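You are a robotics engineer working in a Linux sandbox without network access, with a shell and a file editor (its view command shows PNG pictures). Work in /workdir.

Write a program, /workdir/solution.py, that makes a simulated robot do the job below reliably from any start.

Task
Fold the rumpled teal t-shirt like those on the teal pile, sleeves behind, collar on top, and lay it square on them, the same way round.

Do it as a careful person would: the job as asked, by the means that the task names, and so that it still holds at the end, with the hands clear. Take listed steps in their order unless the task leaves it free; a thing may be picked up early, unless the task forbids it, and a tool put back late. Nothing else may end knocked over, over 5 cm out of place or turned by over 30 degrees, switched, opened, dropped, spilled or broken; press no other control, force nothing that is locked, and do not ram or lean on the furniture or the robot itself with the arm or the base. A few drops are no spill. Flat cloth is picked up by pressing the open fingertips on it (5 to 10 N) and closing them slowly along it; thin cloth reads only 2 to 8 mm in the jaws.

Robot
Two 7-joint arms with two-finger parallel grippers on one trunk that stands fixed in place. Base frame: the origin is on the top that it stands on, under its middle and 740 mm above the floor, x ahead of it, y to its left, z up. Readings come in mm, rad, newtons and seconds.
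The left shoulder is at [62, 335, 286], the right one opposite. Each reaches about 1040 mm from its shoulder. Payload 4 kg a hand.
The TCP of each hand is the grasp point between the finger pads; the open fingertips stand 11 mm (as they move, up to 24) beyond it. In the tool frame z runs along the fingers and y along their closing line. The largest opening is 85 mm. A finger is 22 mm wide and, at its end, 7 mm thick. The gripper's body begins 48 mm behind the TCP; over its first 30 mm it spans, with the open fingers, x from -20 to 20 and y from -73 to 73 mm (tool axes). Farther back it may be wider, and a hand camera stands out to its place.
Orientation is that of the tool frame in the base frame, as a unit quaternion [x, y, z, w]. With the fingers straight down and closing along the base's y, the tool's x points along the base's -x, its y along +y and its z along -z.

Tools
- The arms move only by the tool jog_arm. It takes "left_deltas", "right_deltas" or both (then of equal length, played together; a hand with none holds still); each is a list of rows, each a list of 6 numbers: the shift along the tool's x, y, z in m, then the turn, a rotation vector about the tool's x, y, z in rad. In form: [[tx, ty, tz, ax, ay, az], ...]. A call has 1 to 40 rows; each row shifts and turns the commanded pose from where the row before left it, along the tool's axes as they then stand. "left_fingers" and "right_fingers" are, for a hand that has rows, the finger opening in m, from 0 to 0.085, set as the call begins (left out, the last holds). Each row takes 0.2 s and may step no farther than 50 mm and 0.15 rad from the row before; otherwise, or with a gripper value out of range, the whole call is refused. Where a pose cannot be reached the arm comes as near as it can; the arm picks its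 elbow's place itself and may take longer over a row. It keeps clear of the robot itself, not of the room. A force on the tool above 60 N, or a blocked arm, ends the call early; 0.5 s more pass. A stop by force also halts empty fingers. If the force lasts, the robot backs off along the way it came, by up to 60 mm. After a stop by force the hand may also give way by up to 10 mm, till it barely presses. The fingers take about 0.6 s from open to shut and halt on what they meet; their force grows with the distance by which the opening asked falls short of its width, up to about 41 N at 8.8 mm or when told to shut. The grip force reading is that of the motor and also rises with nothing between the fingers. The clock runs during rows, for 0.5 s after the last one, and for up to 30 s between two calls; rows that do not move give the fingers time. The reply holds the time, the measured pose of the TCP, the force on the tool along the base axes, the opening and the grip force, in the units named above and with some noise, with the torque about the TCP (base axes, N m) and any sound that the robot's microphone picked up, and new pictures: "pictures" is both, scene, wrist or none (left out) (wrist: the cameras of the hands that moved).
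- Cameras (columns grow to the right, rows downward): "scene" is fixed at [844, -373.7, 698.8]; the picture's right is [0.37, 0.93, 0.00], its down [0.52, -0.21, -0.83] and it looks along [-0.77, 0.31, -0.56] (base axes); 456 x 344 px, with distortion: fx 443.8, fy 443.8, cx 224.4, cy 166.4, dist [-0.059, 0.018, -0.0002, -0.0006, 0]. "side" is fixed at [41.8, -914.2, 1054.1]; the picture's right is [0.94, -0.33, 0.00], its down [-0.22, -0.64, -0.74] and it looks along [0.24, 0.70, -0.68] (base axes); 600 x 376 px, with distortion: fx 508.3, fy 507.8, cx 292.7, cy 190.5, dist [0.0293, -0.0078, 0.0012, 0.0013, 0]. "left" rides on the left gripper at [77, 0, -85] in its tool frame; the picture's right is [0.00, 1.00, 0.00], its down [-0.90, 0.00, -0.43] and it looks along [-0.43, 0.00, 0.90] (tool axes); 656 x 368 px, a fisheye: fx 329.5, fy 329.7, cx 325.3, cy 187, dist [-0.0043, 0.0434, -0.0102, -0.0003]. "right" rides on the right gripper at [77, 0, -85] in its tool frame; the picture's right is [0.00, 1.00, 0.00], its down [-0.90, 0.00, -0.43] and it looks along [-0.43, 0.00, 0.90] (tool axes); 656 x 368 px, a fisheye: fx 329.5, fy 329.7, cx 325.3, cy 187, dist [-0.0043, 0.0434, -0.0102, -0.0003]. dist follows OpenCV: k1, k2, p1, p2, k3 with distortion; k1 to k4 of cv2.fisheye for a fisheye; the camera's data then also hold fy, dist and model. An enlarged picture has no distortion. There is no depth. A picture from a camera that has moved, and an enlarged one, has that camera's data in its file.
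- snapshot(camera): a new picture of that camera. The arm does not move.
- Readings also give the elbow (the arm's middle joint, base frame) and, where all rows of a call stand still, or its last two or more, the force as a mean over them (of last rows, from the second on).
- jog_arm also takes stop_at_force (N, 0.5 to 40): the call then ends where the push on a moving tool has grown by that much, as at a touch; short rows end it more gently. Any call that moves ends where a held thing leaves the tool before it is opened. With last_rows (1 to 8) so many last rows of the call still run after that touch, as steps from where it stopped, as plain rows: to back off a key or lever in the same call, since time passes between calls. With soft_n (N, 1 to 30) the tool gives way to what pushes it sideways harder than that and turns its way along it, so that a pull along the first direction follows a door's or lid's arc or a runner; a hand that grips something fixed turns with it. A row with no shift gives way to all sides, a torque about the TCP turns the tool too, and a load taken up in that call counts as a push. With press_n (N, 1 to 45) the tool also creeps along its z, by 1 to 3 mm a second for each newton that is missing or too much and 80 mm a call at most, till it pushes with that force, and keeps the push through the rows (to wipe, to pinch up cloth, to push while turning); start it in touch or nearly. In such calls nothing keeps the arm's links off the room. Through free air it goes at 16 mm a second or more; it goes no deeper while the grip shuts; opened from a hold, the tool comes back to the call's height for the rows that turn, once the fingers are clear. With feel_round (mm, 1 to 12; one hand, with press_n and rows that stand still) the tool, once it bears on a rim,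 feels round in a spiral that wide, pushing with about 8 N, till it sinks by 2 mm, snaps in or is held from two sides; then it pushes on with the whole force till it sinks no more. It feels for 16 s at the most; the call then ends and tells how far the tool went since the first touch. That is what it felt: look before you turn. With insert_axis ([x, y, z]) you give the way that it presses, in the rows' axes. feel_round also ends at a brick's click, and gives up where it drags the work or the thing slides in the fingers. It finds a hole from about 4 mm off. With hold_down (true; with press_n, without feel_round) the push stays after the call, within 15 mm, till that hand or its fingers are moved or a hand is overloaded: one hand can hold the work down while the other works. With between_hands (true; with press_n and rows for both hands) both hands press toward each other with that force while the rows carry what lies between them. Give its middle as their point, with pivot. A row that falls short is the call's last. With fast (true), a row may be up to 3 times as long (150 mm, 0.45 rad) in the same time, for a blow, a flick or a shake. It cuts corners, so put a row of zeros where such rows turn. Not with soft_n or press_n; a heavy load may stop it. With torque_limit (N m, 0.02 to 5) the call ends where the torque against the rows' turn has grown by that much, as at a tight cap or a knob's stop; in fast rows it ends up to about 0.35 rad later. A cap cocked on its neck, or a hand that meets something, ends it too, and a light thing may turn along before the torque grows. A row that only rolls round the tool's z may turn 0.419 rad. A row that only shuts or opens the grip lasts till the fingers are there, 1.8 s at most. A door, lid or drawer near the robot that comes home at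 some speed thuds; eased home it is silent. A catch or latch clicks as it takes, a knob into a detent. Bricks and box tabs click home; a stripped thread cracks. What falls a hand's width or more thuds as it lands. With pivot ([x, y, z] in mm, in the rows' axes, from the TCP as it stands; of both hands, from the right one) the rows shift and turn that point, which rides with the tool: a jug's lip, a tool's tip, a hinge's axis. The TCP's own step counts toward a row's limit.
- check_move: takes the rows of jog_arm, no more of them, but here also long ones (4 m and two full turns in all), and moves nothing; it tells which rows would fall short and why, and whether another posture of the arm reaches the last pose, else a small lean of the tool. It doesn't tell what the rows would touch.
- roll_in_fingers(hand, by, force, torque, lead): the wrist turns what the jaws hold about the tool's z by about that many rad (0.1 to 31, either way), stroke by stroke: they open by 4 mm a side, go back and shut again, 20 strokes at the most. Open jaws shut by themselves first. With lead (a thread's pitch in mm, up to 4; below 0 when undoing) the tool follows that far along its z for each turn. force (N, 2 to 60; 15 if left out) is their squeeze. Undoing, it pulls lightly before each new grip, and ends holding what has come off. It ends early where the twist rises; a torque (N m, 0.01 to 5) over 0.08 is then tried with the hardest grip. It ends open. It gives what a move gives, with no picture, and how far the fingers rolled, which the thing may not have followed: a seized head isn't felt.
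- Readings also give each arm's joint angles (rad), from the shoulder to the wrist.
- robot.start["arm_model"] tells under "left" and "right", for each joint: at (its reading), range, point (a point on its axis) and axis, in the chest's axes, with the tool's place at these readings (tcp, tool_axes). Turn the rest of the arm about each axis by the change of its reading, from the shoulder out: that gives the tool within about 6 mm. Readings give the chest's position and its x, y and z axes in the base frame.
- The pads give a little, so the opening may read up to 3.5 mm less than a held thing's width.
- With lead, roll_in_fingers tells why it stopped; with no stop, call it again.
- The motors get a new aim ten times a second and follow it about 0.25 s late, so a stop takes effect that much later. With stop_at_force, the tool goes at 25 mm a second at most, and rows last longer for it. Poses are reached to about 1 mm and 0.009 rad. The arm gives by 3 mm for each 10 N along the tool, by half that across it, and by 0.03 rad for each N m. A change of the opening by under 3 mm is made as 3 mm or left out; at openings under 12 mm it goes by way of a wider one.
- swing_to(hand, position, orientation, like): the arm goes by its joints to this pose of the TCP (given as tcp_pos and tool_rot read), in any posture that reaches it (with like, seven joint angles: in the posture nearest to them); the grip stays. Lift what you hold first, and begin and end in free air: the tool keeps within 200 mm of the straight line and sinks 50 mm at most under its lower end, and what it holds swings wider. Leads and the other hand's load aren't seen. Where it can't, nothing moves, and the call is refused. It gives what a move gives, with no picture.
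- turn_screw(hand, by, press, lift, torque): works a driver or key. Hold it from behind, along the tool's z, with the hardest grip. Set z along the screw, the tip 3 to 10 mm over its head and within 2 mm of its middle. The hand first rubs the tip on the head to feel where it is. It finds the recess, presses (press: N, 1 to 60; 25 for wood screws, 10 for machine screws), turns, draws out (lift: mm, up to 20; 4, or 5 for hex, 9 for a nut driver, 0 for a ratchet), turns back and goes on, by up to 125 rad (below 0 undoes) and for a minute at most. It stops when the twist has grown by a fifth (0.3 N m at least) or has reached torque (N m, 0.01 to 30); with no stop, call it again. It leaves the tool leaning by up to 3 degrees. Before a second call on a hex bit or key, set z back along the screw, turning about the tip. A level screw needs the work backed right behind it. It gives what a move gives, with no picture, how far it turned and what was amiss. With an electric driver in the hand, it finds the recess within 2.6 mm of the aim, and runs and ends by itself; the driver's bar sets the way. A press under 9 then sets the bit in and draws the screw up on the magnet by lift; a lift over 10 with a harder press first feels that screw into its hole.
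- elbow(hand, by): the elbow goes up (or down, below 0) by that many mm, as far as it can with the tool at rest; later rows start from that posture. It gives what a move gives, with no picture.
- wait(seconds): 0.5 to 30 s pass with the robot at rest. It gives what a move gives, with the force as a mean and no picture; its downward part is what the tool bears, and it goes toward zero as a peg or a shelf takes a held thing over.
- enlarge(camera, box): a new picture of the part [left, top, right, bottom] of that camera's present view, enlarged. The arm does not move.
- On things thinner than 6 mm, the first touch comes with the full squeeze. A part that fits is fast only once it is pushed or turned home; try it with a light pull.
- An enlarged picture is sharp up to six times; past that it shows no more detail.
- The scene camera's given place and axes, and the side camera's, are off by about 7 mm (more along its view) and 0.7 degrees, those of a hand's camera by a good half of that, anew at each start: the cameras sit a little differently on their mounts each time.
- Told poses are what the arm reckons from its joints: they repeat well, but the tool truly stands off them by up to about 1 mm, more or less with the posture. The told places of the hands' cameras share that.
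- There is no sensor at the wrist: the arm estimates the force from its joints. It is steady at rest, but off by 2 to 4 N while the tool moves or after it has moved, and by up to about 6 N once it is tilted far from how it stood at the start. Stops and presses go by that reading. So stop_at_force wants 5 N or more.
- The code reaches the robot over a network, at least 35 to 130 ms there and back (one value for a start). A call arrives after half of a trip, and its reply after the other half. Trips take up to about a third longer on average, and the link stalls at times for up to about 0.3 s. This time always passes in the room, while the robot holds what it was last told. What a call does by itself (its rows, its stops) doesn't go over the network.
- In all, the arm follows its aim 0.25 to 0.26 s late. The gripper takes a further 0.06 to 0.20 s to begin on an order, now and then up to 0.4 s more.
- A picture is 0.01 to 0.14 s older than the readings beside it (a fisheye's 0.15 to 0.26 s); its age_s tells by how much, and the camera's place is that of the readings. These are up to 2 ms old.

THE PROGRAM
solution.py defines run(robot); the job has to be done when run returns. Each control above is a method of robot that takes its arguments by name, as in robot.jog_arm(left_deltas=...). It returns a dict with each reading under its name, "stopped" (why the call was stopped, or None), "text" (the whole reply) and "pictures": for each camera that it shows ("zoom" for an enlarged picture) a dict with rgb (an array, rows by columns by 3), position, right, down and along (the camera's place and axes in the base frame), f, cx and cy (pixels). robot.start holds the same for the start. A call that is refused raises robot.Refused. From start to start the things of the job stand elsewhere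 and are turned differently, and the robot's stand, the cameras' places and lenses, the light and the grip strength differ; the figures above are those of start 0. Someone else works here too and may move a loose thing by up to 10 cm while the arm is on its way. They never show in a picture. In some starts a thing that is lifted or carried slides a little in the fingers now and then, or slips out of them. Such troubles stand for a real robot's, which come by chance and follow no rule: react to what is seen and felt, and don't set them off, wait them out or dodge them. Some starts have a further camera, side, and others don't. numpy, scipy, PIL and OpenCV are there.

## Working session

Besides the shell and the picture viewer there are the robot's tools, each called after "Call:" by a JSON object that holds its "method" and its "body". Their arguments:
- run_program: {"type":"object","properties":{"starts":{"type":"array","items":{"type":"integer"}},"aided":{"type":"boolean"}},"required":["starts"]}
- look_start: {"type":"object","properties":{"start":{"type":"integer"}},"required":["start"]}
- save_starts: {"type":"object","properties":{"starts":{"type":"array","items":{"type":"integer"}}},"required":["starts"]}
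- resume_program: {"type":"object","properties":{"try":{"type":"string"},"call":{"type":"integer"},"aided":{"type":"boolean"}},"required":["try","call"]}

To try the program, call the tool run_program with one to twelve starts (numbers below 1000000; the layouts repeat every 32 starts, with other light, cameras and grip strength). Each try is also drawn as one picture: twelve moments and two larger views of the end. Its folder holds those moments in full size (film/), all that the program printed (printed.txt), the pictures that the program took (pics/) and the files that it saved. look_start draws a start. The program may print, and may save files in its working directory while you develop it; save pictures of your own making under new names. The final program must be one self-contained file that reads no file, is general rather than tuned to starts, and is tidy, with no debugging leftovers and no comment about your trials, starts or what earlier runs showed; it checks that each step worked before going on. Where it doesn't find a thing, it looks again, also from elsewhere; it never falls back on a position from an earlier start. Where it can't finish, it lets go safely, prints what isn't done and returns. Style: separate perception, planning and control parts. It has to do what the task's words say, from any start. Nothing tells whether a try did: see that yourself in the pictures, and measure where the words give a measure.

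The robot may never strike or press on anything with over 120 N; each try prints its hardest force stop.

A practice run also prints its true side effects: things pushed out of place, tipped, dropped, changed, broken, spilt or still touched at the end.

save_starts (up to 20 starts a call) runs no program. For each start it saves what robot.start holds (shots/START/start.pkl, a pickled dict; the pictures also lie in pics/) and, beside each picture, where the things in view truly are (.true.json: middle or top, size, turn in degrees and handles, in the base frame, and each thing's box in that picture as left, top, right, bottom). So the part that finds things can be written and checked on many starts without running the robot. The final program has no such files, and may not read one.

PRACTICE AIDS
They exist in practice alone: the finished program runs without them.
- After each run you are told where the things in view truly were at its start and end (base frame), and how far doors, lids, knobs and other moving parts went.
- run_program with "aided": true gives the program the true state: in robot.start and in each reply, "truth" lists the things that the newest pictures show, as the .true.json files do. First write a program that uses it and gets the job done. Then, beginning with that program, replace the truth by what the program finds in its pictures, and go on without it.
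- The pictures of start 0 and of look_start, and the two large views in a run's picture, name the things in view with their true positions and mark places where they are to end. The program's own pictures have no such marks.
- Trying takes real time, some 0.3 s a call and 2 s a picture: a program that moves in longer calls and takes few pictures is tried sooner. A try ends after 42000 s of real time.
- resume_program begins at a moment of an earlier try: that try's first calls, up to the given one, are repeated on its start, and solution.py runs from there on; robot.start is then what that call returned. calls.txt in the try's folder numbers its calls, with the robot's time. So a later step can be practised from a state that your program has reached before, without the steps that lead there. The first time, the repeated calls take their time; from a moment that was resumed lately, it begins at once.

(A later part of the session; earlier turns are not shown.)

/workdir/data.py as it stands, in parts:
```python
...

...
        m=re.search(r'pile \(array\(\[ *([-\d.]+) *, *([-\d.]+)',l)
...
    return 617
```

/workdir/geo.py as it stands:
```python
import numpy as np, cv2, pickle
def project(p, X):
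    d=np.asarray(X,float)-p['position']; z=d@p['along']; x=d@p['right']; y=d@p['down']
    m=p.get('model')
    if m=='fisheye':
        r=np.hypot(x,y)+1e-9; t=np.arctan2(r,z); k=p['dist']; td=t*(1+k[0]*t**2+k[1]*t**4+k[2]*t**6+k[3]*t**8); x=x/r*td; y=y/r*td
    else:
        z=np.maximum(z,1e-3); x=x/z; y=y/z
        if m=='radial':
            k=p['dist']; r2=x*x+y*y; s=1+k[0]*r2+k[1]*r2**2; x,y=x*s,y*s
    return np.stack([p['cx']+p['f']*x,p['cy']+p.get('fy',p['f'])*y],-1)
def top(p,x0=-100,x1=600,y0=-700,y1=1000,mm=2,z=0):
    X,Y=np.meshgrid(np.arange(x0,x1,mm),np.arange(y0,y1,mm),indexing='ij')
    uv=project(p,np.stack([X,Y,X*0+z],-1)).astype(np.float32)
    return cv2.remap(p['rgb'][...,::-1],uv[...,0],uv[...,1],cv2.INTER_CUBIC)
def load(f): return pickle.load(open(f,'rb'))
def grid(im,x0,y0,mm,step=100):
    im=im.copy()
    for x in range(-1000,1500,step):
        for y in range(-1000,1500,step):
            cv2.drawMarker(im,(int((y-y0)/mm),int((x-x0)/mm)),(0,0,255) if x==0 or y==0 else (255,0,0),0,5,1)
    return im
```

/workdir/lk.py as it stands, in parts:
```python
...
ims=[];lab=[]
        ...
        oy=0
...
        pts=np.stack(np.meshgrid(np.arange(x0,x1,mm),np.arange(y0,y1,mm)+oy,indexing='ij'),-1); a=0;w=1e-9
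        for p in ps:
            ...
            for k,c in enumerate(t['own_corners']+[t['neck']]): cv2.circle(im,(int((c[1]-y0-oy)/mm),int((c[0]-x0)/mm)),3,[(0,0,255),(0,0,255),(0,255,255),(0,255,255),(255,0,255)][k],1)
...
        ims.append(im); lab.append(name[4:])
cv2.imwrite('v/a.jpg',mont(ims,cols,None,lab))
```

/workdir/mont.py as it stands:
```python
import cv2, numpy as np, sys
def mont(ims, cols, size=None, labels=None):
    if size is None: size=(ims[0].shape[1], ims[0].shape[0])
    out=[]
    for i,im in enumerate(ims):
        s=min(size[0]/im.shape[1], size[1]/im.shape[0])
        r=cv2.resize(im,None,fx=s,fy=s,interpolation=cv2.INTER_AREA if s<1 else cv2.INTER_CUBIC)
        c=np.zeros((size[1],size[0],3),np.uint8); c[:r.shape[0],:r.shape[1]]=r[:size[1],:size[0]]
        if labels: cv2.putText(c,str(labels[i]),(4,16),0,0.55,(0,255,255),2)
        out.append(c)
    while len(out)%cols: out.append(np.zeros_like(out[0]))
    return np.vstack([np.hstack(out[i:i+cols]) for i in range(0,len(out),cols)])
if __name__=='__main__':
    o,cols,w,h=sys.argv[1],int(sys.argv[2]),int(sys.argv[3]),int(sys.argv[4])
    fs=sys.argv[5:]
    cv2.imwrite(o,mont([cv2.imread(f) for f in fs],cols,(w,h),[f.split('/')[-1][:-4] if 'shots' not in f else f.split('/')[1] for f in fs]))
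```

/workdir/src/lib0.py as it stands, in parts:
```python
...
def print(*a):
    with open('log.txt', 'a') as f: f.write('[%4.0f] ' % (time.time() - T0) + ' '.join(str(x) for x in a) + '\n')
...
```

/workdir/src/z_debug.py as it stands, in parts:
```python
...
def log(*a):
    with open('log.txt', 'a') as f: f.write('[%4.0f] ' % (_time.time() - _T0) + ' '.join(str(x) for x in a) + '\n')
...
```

Call:
{"method": "run_program", "body": {"starts": [0,1,2,3,4,5,6,7,8,9,10,11], "aided": true}}

```text
start 0: the program ran to its end; ended at 213 s after 114 calls; force stops 0; side effects: none; picture: runs/016_start0/film.png
truly, at the start (base frame, mm): teal t-shirt middle [222.0, -108.0, 33.0], its own corners (two of the hem, then the upper outer ends) [[233.0, -58.0, 35.0], [249.0, -77.0, 1.0], [227.0, -148.0, 1.0], [163.0, -3.0, 11.0]], the middle of its top edge [160.0, -121.0, 2.0], 17% lying open
truly, at the end (base frame, mm): teal t-shirt middle [278.0, 620.0, 70.0], its own corners (two of the hem, then the upper outer ends) [[142.0, 513.0, 47.0], [142.0, 767.0, 9.0], [286.0, 580.0, 71.0], [275.0, 610.0, 72.0]], the middle of its top edge [202.0, 616.0, 68.0], 35% lying open; folded teal t-shirt middle [245.0, 617.0, 52.0], turned 90.0 degrees; folded teal t-shirt middle [240.0, 622.0, 31.0], turned 91.0 degrees; folded teal t-shirt middle [237.0, 618.0, 10.0], turned 89.0 degrees

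start 1: the program ran to its end; ended at 216 s after 114 calls; force stops 0; side effects: none; picture: runs/016_start1/film.png
truly, at the start (base frame, mm): teal t-shirt middle [268.0, -201.0, 33.0], its own corners (two of the hem, then the upper outer ends) [[305.0, -166.0, 35.0], [308.0, -191.0, 1.0], [250.0, -237.0, 1.0], [278.0, -81.0, 11.0]], the middle of its top edge [209.0, -177.0, 2.0], 17% lying open
truly, at the end (base frame, mm): teal t-shirt middle [278.0, 520.0, 74.0], its own corners (two of the hem, then the upper outer ends) [[151.0, 423.0, 75.0], [190.0, 627.0, 22.0], [227.0, 510.0, 84.0], [244.0, 530.0, 68.0]], the middle of its top edge [159.0, 507.0, 66.0], 30% lying open; folded teal t-shirt middle [245.0, 517.0, 52.0], turned 90.0 degrees; folded teal t-shirt middle [240.0, 522.0, 31.0], turned 91.0 degrees; folded teal t-shirt middle [237.0, 518.0, 10.0], turned 89.0 degrees

start 2: the program ran to its end; ended at 206 s after 112 calls; force stops 0; side effects: none; picture: runs/016_start2/film.png
truly, at the start (base frame, mm): teal t-shirt middle [246.0, -10.0, 33.0], its own corners (two of the hem, then the upper outer ends) [[266.0, 37.0, 35.0], [279.0, 16.0, 1.0], [245.0, -51.0, 1.0], [206.0, 103.0, 11.0]], the middle of its top edge [183.0, -13.0, 2.0], 17% lying open
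truly, at the end (base frame, mm): teal t-shirt middle [275.0, 727.0, 72.0], its own corners (two of the hem, then the upper outer ends) [[130.0, 629.0, 72.0], [200.0, 835.0, 2.0], [231.0, 757.0, 71.0], [241.0, 731.0, 67.0]], the middle of its top edge [160.0, 730.0, 66.0], 30% lying open; folded teal t-shirt middle [245.0, 717.0, 52.0], turned 90.0 degrees; folded teal t-shirt middle [240.0, 722.0, 31.0], turned 91.0 degrees; folded teal t-shirt middle [237.0, 718.0, 10.0], turned 89.0 degrees

start 3: the program ran to its end; ended at 159 s after 80 calls; force stops 0; side effects: none; picture: runs/016_start3/film.png
truly, at the start (base frame, mm): teal t-shirt middle [266.0, -59.0, 33.0], its own corners (two of the hem, then the upper outer ends) [[281.0, -9.0, 35.0], [296.0, -29.0, 1.0], [269.0, -99.0, 1.0], [214.0, 49.0, 11.0]], the middle of its top edge [204.0, -68.0, 2.0], 17% lying open
truly, at the end (base frame, mm): teal t-shirt middle [335.0, 31.0, 2.0], its own corners (two of the hem, then the upper outer ends) [[136.0, 142.0, 16.0], [457.0, 110.0, 14.0], [487.0, -9.0, -124.0], [196.0, -95.0, 7.0]], the middle of its top edge [383.0, -115.0, 2.0], 53% lying open

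start 4: the program ran to its end; ended at 217 s after 113 calls; force stops 0; side effects: none; picture: runs/016_start4/film.png
truly, at the start (base frame, mm): teal t-shirt middle [229.0, -99.0, 33.0], its own corners (two of the hem, then the upper outer ends) [[269.0, -66.0, 35.0], [270.0, -91.0, 1.0], [209.0, -134.0, 1.0], [247.0, 20.0, 11.0]], the middle of its top edge [172.0, -71.0, 2.0], 18% lying open
truly, at the end (base frame, mm): teal t-shirt middle [281.0, 620.0, 72.0], its own corners (two of the hem, then the upper outer ends) [[144.0, 544.0, 83.0], [151.0, 732.0, 14.0], [282.0, 596.0, 85.0], [271.0, 647.0, 69.0]], the middle of its top edge [176.0, 639.0, 68.0], 31% lying open; folded teal t-shirt middle [245.0, 617.0, 52.0], turned 90.0 degrees; folded teal t-shirt middle [240.0, 622.0, 31.0], turned 91.0 degrees; folded teal t-shirt middle [237.0, 618.0, 10.0], turned 89.0 degrees

start 5: the program ran to its end; ended at 223 s after 113 calls; force stops 0; side effects: none; picture: runs/016_start5/film.png
truly, at the start (base frame, mm): teal t-shirt middle [323.0, -72.0, 33.0], its own corners (two of the hem, then the upper outer ends) [[339.0, -23.0, 35.0], [353.0, -43.0, 1.0], [325.0, -112.0, 1.0], [274.0, 38.0, 11.0]], the middle of its top edge [260.0, -79.0, 2.0], 18% lying open
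truly, at the end (base frame, mm): teal t-shirt middle [275.0, 618.0, 74.0], its own corners (two of the hem, then the upper outer ends) [[155.0, 515.0, 64.0], [205.0, 743.0, 21.0], [240.0, 581.0, 83.0], [243.0, 650.0, 76.0]], the middle of its top edge [153.0, 624.0, 64.0], 30% lying open; folded teal t-shirt middle [245.0, 617.0, 52.0], turned 90.0 degrees; folded teal t-shirt middle [240.0, 622.0, 31.0], turned 91.0 degrees; folded teal t-shirt middle [237.0, 618.0, 10.0], turned 89.0 degrees

start 6: the program ran to its end; ended at 219 s after 113 calls; force stops 0; side effects: none; picture: runs/016_start6/film.png
truly, at the start (base frame, mm): teal t-shirt middle [307.0, -50.0, 33.0], its own corners (two of the hem, then the upper outer ends) [[332.0, -5.0, 35.0], [342.0, -28.0, 1.0], [300.0, -90.0, 1.0], [281.0, 67.0, 11.0]], the middle of its top edge [244.0, -44.0, 2.0], 17% lying open
truly, at the end (base frame, mm): teal t-shirt middle [232.0, 714.0, 65.0], its own corners (two of the hem, then the upper outer ends) [[237.0, 737.0, 35.0], [193.0, 798.0, 2.0], [174.0, 690.0, 104.0], [306.0, 656.0, 64.0]], the middle of its top edge [139.0, 765.0, 41.0], 19% lying open; folded teal t-shirt middle [245.0, 617.0, 52.0], turned 90.0 degrees; folded teal t-shirt middle [240.0, 622.0, 31.0], turned 91.0 degrees; folded teal t-shirt middle [237.0, 618.0, 10.0], turned 89.0 degrees

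start 7: the program ran to its end; ended at 227 s after 113 calls; force stops 0; side effects: none; picture: runs/016_start7/film.png
truly, at the start (base frame, mm): teal t-shirt middle [270.0, -49.0, 33.0], its own corners (two of the hem, then the upper outer ends) [[289.0, -1.0, 35.0], [302.0, -23.0, 1.0], [270.0, -90.0, 1.0], [228.0, 63.0, 11.0]], the middle of its top edge [207.0, -53.0, 2.0], 18% lying open
truly, at the end (base frame, mm): teal t-shirt middle [276.0, 718.0, 72.0], its own corners (two of the hem, then the upper outer ends) [[140.0, 606.0, 69.0], [188.0, 833.0, 2.0], [226.0, 722.0, 81.0], [265.0, 720.0, 77.0]], the middle of its top edge [168.0, 682.0, 71.0], 32% lying open; folded teal t-shirt middle [245.0, 717.0, 52.0], turned 90.0 degrees; folded teal t-shirt middle [240.0, 722.0, 31.0], turned 91.0 degrees; folded teal t-shirt middle [237.0, 718.0, 10.0], turned 89.0 degrees

start 8: the program ran to its end; ended at 214 s after 114 calls; force stops 0; side effects: none; picture: runs/016_start8/film.png
truly, at the start (base frame, mm): teal t-shirt middle [257.0, 18.0, 33.0], its own corners (two of the hem, then the upper outer ends) [[291.0, 57.0, 35.0], [296.0, 32.0, 1.0], [242.0, -20.0, 1.0], [256.0, 138.0, 11.0]], the middle of its top edge [197.0, 37.0, 2.0], 18% lying open
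truly, at the end (base frame, mm): teal t-shirt middle [286.0, 681.0, 74.0], its own corners (two of the hem, then the upper outer ends) [[171.0, 562.0, 67.0], [221.0, 799.0, 1.0], [230.0, 697.0, 76.0], [253.0, 669.0, 67.0]], the middle of its top edge [168.0, 706.0, 64.0], 29% lying open; folded teal t-shirt middle [245.0, 667.0, 52.0], turned 90.0 degrees; folded teal t-shirt middle [240.0, 672.0, 31.0], turned 91.0 degrees; folded teal t-shirt middle [237.0, 668.0, 10.0], turned 89.0 degrees

start 9: the program ran to its end; ended at 269 s after 137 calls; force stops 0; side effects: none; picture: runs/016_start9/film.png
truly, at the start (base frame, mm): teal t-shirt middle [219.0, 62.0, 33.0], its own corners (two of the hem, then the upper outer ends) [[250.0, 104.0, 35.0], [257.0, 80.0, 1.0], [208.0, 23.0, 1.0], [207.0, 182.0, 11.0]], the middle of its top edge [157.0, 75.0, 2.0], 18% lying open
truly, at the end (base frame, mm): teal t-shirt middle [308.0, 720.0, 66.0], its own corners (two of the hem, then the upper outer ends) [[169.0, 598.0, 44.0], [234.0, 830.0, 44.0], [244.0, 827.0, 73.0], [310.0, 721.0, 88.0]], the middle of its top edge [186.0, 706.0, 73.0], 30% lying open; folded teal t-shirt middle [245.0, 717.0, 52.0], turned 90.0 degrees; folded teal t-shirt middle [240.0, 722.0, 31.0], turned 91.0 degrees; folded teal t-shirt middle [237.0, 718.0, 10.0], turned 89.0 degrees

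start 10: the program ran to its end; ended at 222 s after 113 calls; force stops 0; side effects: none; picture: runs/016_start10/film.png
truly, at the start (base frame, mm): teal t-shirt middle [267.0, -173.0, 33.0], its own corners (two of the hem, then the upper outer ends) [[278.0, -123.0, 35.0], [294.0, -141.0, 1.0], [273.0, -213.0, 1.0], [207.0, -69.0, 11.0]], the middle of its top edge [206.0, -187.0, 2.0], 17% lying open
truly, at the end (base frame, mm): teal t-shirt middle [285.0, 526.0, 73.0], its own corners (two of the hem, then the upper outer ends) [[153.0, 414.0, 72.0], [201.0, 628.0, 6.0], [260.0, 516.0, 84.0], [252.0, 548.0, 67.0]], the middle of its top edge [170.0, 530.0, 68.0], 28% lying open; folded teal t-shirt middle [245.0, 517.0, 52.0], turned 90.0 degrees; folded teal t-shirt middle [240.0, 522.0, 31.0], turned 91.0 degrees; folded teal t-shirt middle [237.0, 518.0, 10.0], turned 89.0 degrees

start 11: the program ran to its end; ended at 216 s after 114 calls; force stops 0; side effects: none; picture: runs/016_start11/film.png
truly, at the start (base frame, mm): teal t-shirt middle [249.0, -121.0, 33.0], its own corners (two of the hem, then the upper outer ends) [[269.0, -73.0, 35.0], [282.0, -95.0, 1.0], [247.0, -161.0, 1.0], [211.0, -7.0, 11.0]], the middle of its top edge [186.0, -122.0, 2.0], 17% lying open
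truly, at the end (base frame, mm): teal t-shirt middle [291.0, 621.0, 72.0], its own corners (two of the hem, then the upper outer ends) [[173.0, 505.0, 18.0], [173.0, 731.0, 39.0], [248.0, 622.0, 82.0], [288.0, 650.0, 67.0]], the middle of its top edge [186.0, 607.0, 72.0], 30% lying open; folded teal t-shirt middle [245.0, 617.0, 52.0], turned 90.0 degrees; folded teal t-shirt middle [240.0, 622.0, 31.0], turned 91.0 degrees; folded teal t-shirt middle [237.0, 618.0, 10.0], turned 89.0 degrees
```

```bash
cd /workdir; python3 - <<'E'
s=open('lk.py').read()
s=s.replace("oy=round(ps[0]['position'][1],-2) if ps[0]['position'][1]>400 else 0","""oy=0
        if ps[0]['position'][1]>400:
            oy=next((u['centre'][1] for u in _ or [] if 'folded' in u['name']),None) or pile_y(k); ps=ps[:1]""")
s=s.replace("        ims.append(im)","""        if oy: cv2.rectangle(im,(int((-107-y0)/mm),int((123-x0)/mm)),(int((107-y0)/mm),int((367-x0)/mm)),(255,255,255),1)
        ims.append(im)""")
open('lk.py','w').write(s)
open('data.py','a').write('''
def pile_y(k):
    r,n=k.split('/')
    for l in open(f'runs/{r}_start{n}/log.txt'):
        m=re.search(r'pile \\(array\\(\\[ *([-\\d.]+) *, *([-\\d.]+)',l)
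        if m: return float(m.group(2))
    return 617
''')
E
./lk.py 016 4 1.0 '-1' 80 440 -180 180 75; grep -h "NOTE" runs/016_start*/log.txt | cut -c14-120 | sort | uniq -c | sort -rn | head
```

```text
      1 NOTE right hand out of reach, approached as far as the arm can: row 6 (row 6: the arm would meet the robot'
      1 NOTE right hand out of reach, approached as far as the arm can: row 1 (row 1: joint 4 at its end (1 is at t
```

View /workdir/v/a.jpg

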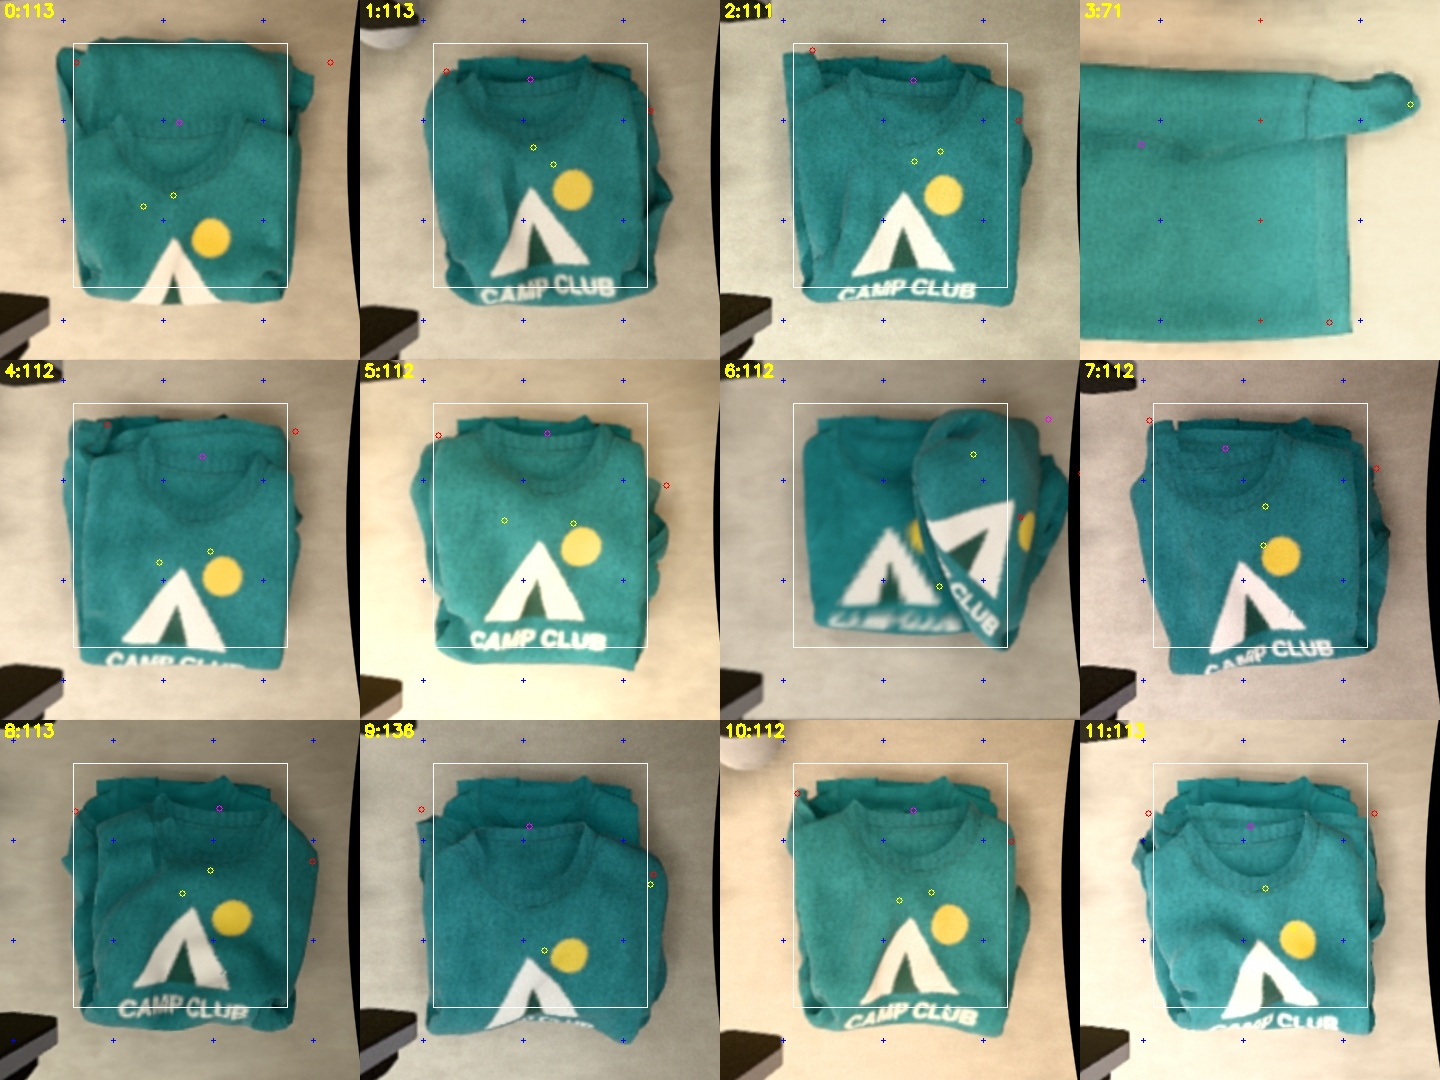

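```bash
cd /workdir; cat > cr.py <<'E'
#!/usr/bin/env python3
"""cr.py RUN cols px 'peek indices' cameras [half-size mm] [dz]: fixed-camera pictures cropped round the cloth"""
import sys,glob,cv2,pickle,numpy as np,re
from mont import mont
run=sys.argv[1]; cols,px=map(int,sys.argv[2:4]); sel=sys.argv[4]; cams=sys.argv[5].split(','); half=float(sys.argv[6]) if len(sys.argv)>6 else 200
ims=[];lab=[]
for d in sorted([d for r in run.split(',') for d in glob.glob(f'runs/{r}' if 'start' in r else f'runs/{r}*')],key=lambda s:(s[:8],len(s),s)):
  for cam in cams:
    L=[]; last=None
    for f in sorted(glob.glob(d+'/c*.pkl')):
        D=pickle.load(open(f,'rb')); last=next((t for t in D['truth'] or [] if t['name']=='teal t-shirt'),last)
        if cam in D['pictures']:
            p=D['pictures'][cam]; o=np.array(last['centre'] if last else [330,0,100])+[0,0,float(sys.argv[7]) if len(sys.argv)>7 else 20]-p['position']; z=o@p['along']; u=p['cx']+p['f']*(o@p['right'])/z; v=p['cy']+p['f']*(o@p['down'])/z; k=px/(2*half*p['f']/z)
            ok=0<u<p['rgb'].shape[1] and 0<v<p['rgb'].shape[0]
            L.append((cv2.warpAffine(p['rgb'][...,::-1],np.array([[k,0,px/2-k*u],[0,k,px/2-k*v]]),(px,px),flags=cv2.INTER_CUBIC),d.split('start')[-1]+':'+f[-7:-4]+cam[:2],ok))
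    for a,b,ok in [L[i] for i in eval(f'[{sel}]') if -len(L)<=i<len(L)]:
        if ok: ims.append(a); lab.append(b)
cv2.imwrite('v/a.jpg',mont(ims,cols,None,lab))
E
chmod +x cr.py; ./cr.py 016 7 230 '0,1' scene,side 190; cp v/a.jpg v/b.jpg; ./lk.py 016_start0,016_start1,016_start2,016_start4,016_start5,016_start7,016_start8,016_start10,016_start11 9 2.0 '-5,-3,-2' 10 530 -190 210 5
```

```text
(no output)
```

View /workdir/v/b.jpg

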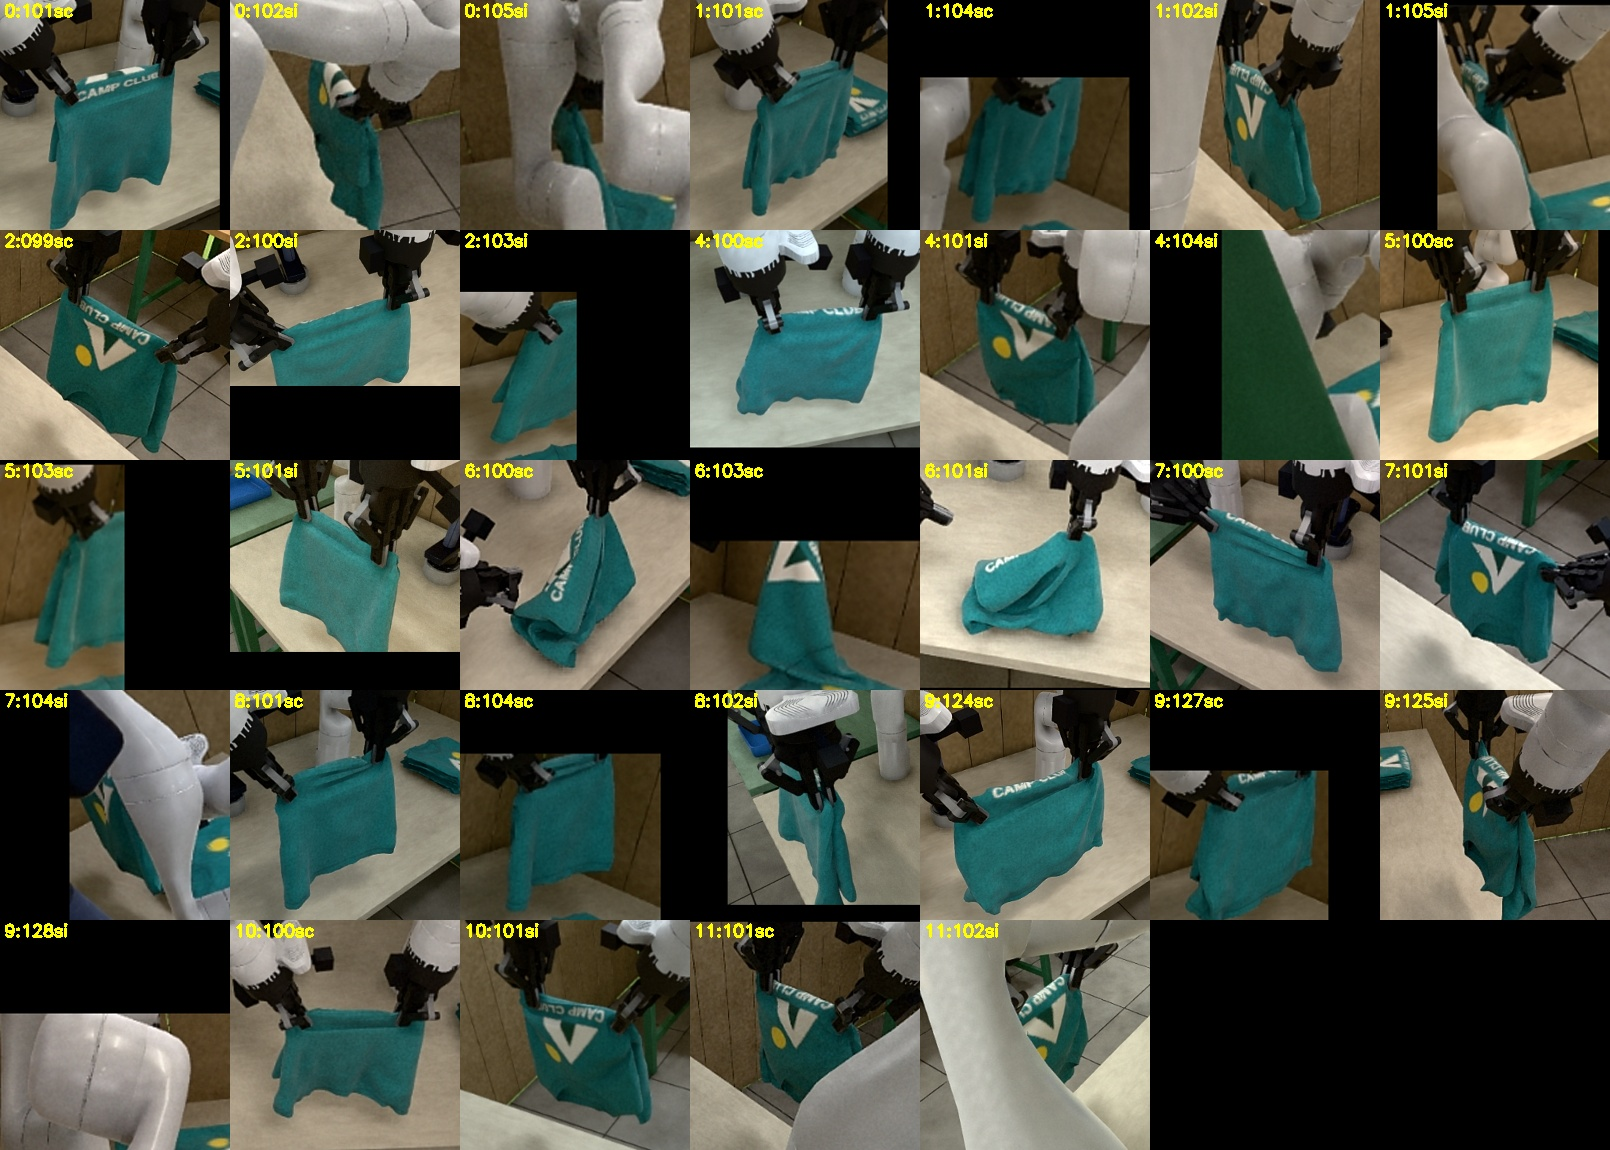

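View /workdir/v/a.jpg

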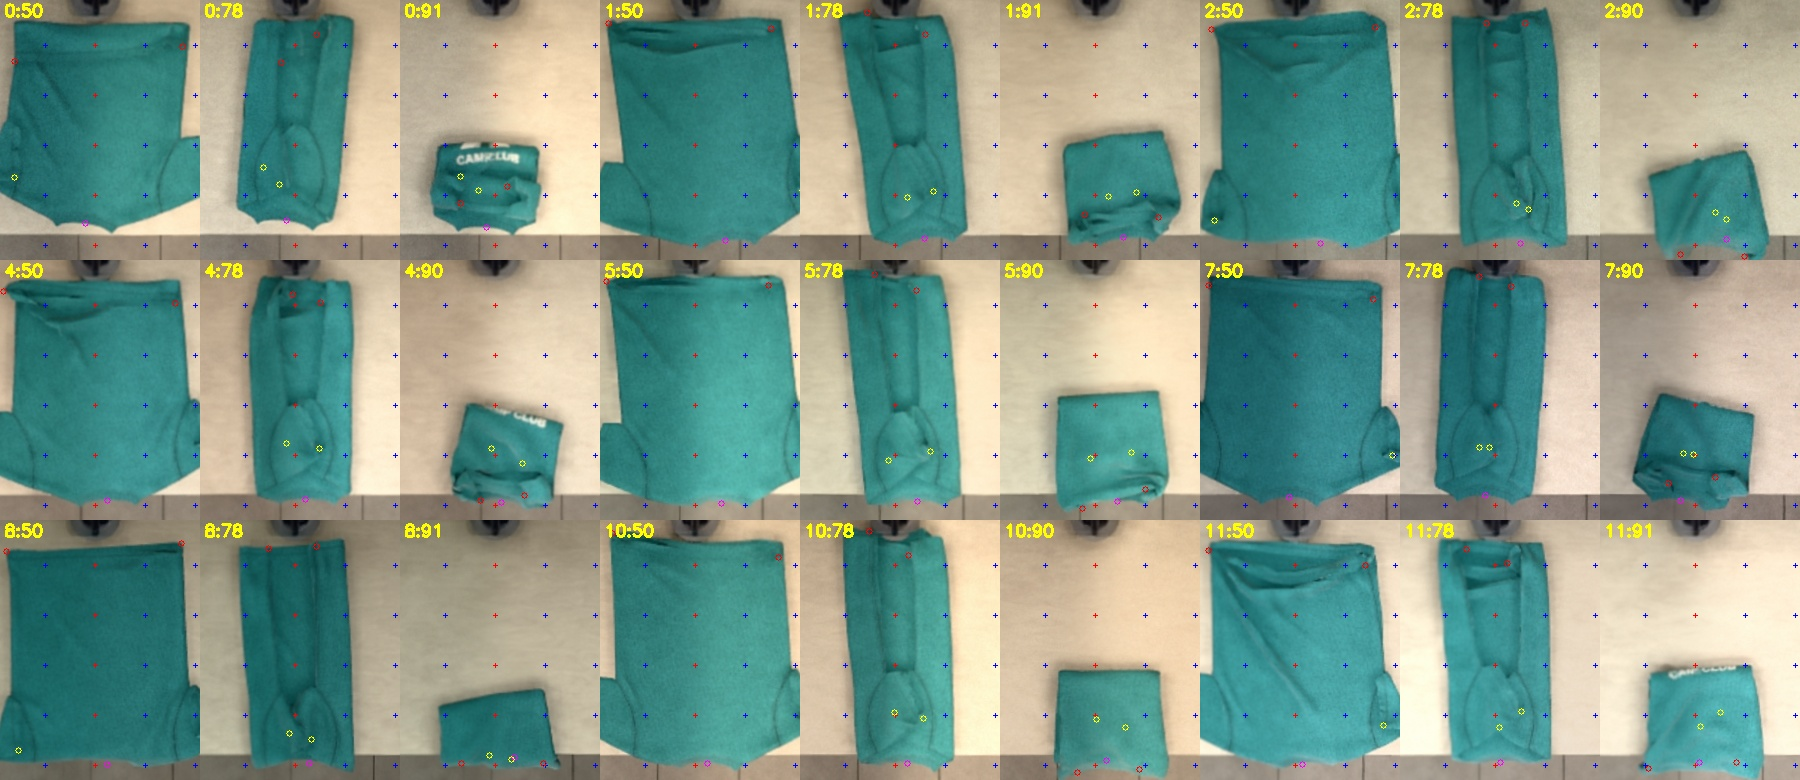

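```bash
cd /workdir; cat > wd.py <<'E'
#!/usr/bin/env python3
"""jaw widths and TCP height after each pinch"""
import sys,glob,re
for d in sorted(glob.glob(f'runs/{sys.argv[1]}*'),key=lambda s:(len(s),s)):
    L=[l for l in open(d+'/log.txt') if 'TRUE' not in l and 'NOTE' not in l and 'span' not in l]; out=[]
    for i,l in enumerate(L):
        if '] pinch' in l and i+5<len(L): out.append('/'.join(re.findall(r' w([\d.]+)',L[i+4]))+'>'+'/'.join(re.findall(r' w([\d.]+)',L[i+5])))
    print(d.split('start')[-1].rjust(2),'  '.join(out))
E
chmod +x wd.py; ./wd.py 016; grep -h "STATE\|SETBACK" runs/016_start3/log.txt | cut -c1-200; ./lk.py 016_start3,016_start9 6 2.6 '0:6' 10 530 -380 380 5
```

```text
 0 4.0>85.2/3.6  2.4/3.2>2.4/3.2  2.4/2.4>2.4/2.4  2.4/2.4>2.4/2.4  3.2/3.2>3.2/3.2  4.4/3.6>  7.2/8.0>6.8/7.6
 1 3.6>85.3/3.6  2.4/4.1>2.4/3.6  3.2/2.4>3.2/2.4  3.2/2.0>2.8/1.5  2.4/2.4>2.4/2.4  5.2/3.6>  6.4/6.9>6.0/6.4
 2 4.4>85.1/4.4  2.1/4.4>2.1/4.0  2.5/1.5>2.5/1.5  3.2/2.5>3.2/2.5  3.2/3.2>3.2/2.9  3.2/2.9>  6.5/7.6>6.1/7.2
 3 4.0>85.2/3.6  2.3/0.0>  8.1>85.2/7.2  2.3/3.2>2.3/3.2  2.3/3.2>2.3/3.2  2.3/3.2>2.0/2.9
 4 3.9>85.0/3.9  3.1/3.9>2.7/3.9  4.3/2.7>4.3/2.7  3.5/2.3>3.1/2.3  5.5/2.7>3.1/2.7  5.5/2.7>  8.2/8.6>7.4/8.2
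 5 6.8>85.1/3.5  4.0/2.0>3.5/1.5  3.3/2.4>2.9/2.4  3.5/2.9>3.5/2.9  2.4/3.5>2.4/3.5  4.0/3.3>  7.7/7.3>7.7/6.8
 6 4.0>85.1/3.6  2.9/3.2>2.9/2.9  3.2/4.4>2.9/4.4  3.6/1.5>3.6/1.5  2.5/2.5>2.5/2.5  4.0/3.2>  4.4/8.0>4.0/0.0
 7 4.0>85.2/3.6  2.4/3.1>2.4/2.9  1.9/3.6>1.9/3.6  3.1/2.9>3.1/2.4  2.4/1.9>2.4/1.9  4.8/3.6>  8.8/6.8>4.8/6.5
 8 4.0>85.3/3.6  2.3/3.6>2.3/3.6  1.7/1.7>1.7/1.7  2.3/2.3>2.3/2.3  2.3/3.1>2.3/3.1  2.1/3.6>  7.6/6.7>7.1/6.1
 9 3.6>85.1/3.6  2.1/3.2>2.1/3.2  2.1/3.2>2.1/3.2  2.1/2.1>2.1/1.5  2.1/2.5>2.1/2.5  2.9/2.5>2.9/2.5  2.5/2.9>2.5/2.9  4.4/4.0>  7.6/8.7>7.2/8.4
10 4.1>85.3/3.6  4.3/2.0>4.1/2.0  2.0/3.6>2.0/3.2  3.6/2.8>3.6/2.8  2.4/3.2>2.4/3.2  2.8/2.4>  8.4/8.4>8.0/8.0
11 3.7>85.3/3.7  2.4/3.7>2.4/3.1  1.7/2.4>1.7/2.4  3.1/2.4>3.1/2.4  2.7/3.1>2.4/2.7  2.7/3.7>  8.2/8.8>7.5/8.2
[  36] STATE None area 28592.0 misfit 49.0 87.1 [166.8 -52.9] 0 318 437 hem None print 0
[ 285] STATE drawn area 56664.0 misfit 22.2 51.3 [240.4   7.4] 2 318 437 hem None print 0
[ 337] SETBACK the cloth is not in the fingers
[ 419] STATE None area 58624.0 misfit 22.4 50.5 [241.2  18. ] -1 318 437 hem None print 1388
[ 799] STATE drawn area 69512.0 misfit 25.0 59.3 [165.3 -21.8] 8 318 437 hem None print 1516
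[1036] STATE stretched area 93200.0 misfit 15.1 48.2 [272.8 176.2] -107 318 437 hem None print 0
[1412] STATE restretched area 111584.0 misfit 9.5 31.7 [ 281.4 -272.5] 91 318 437 hem (array([ 428. , -259.4]), array([424.4,  80.8])) print 0
```

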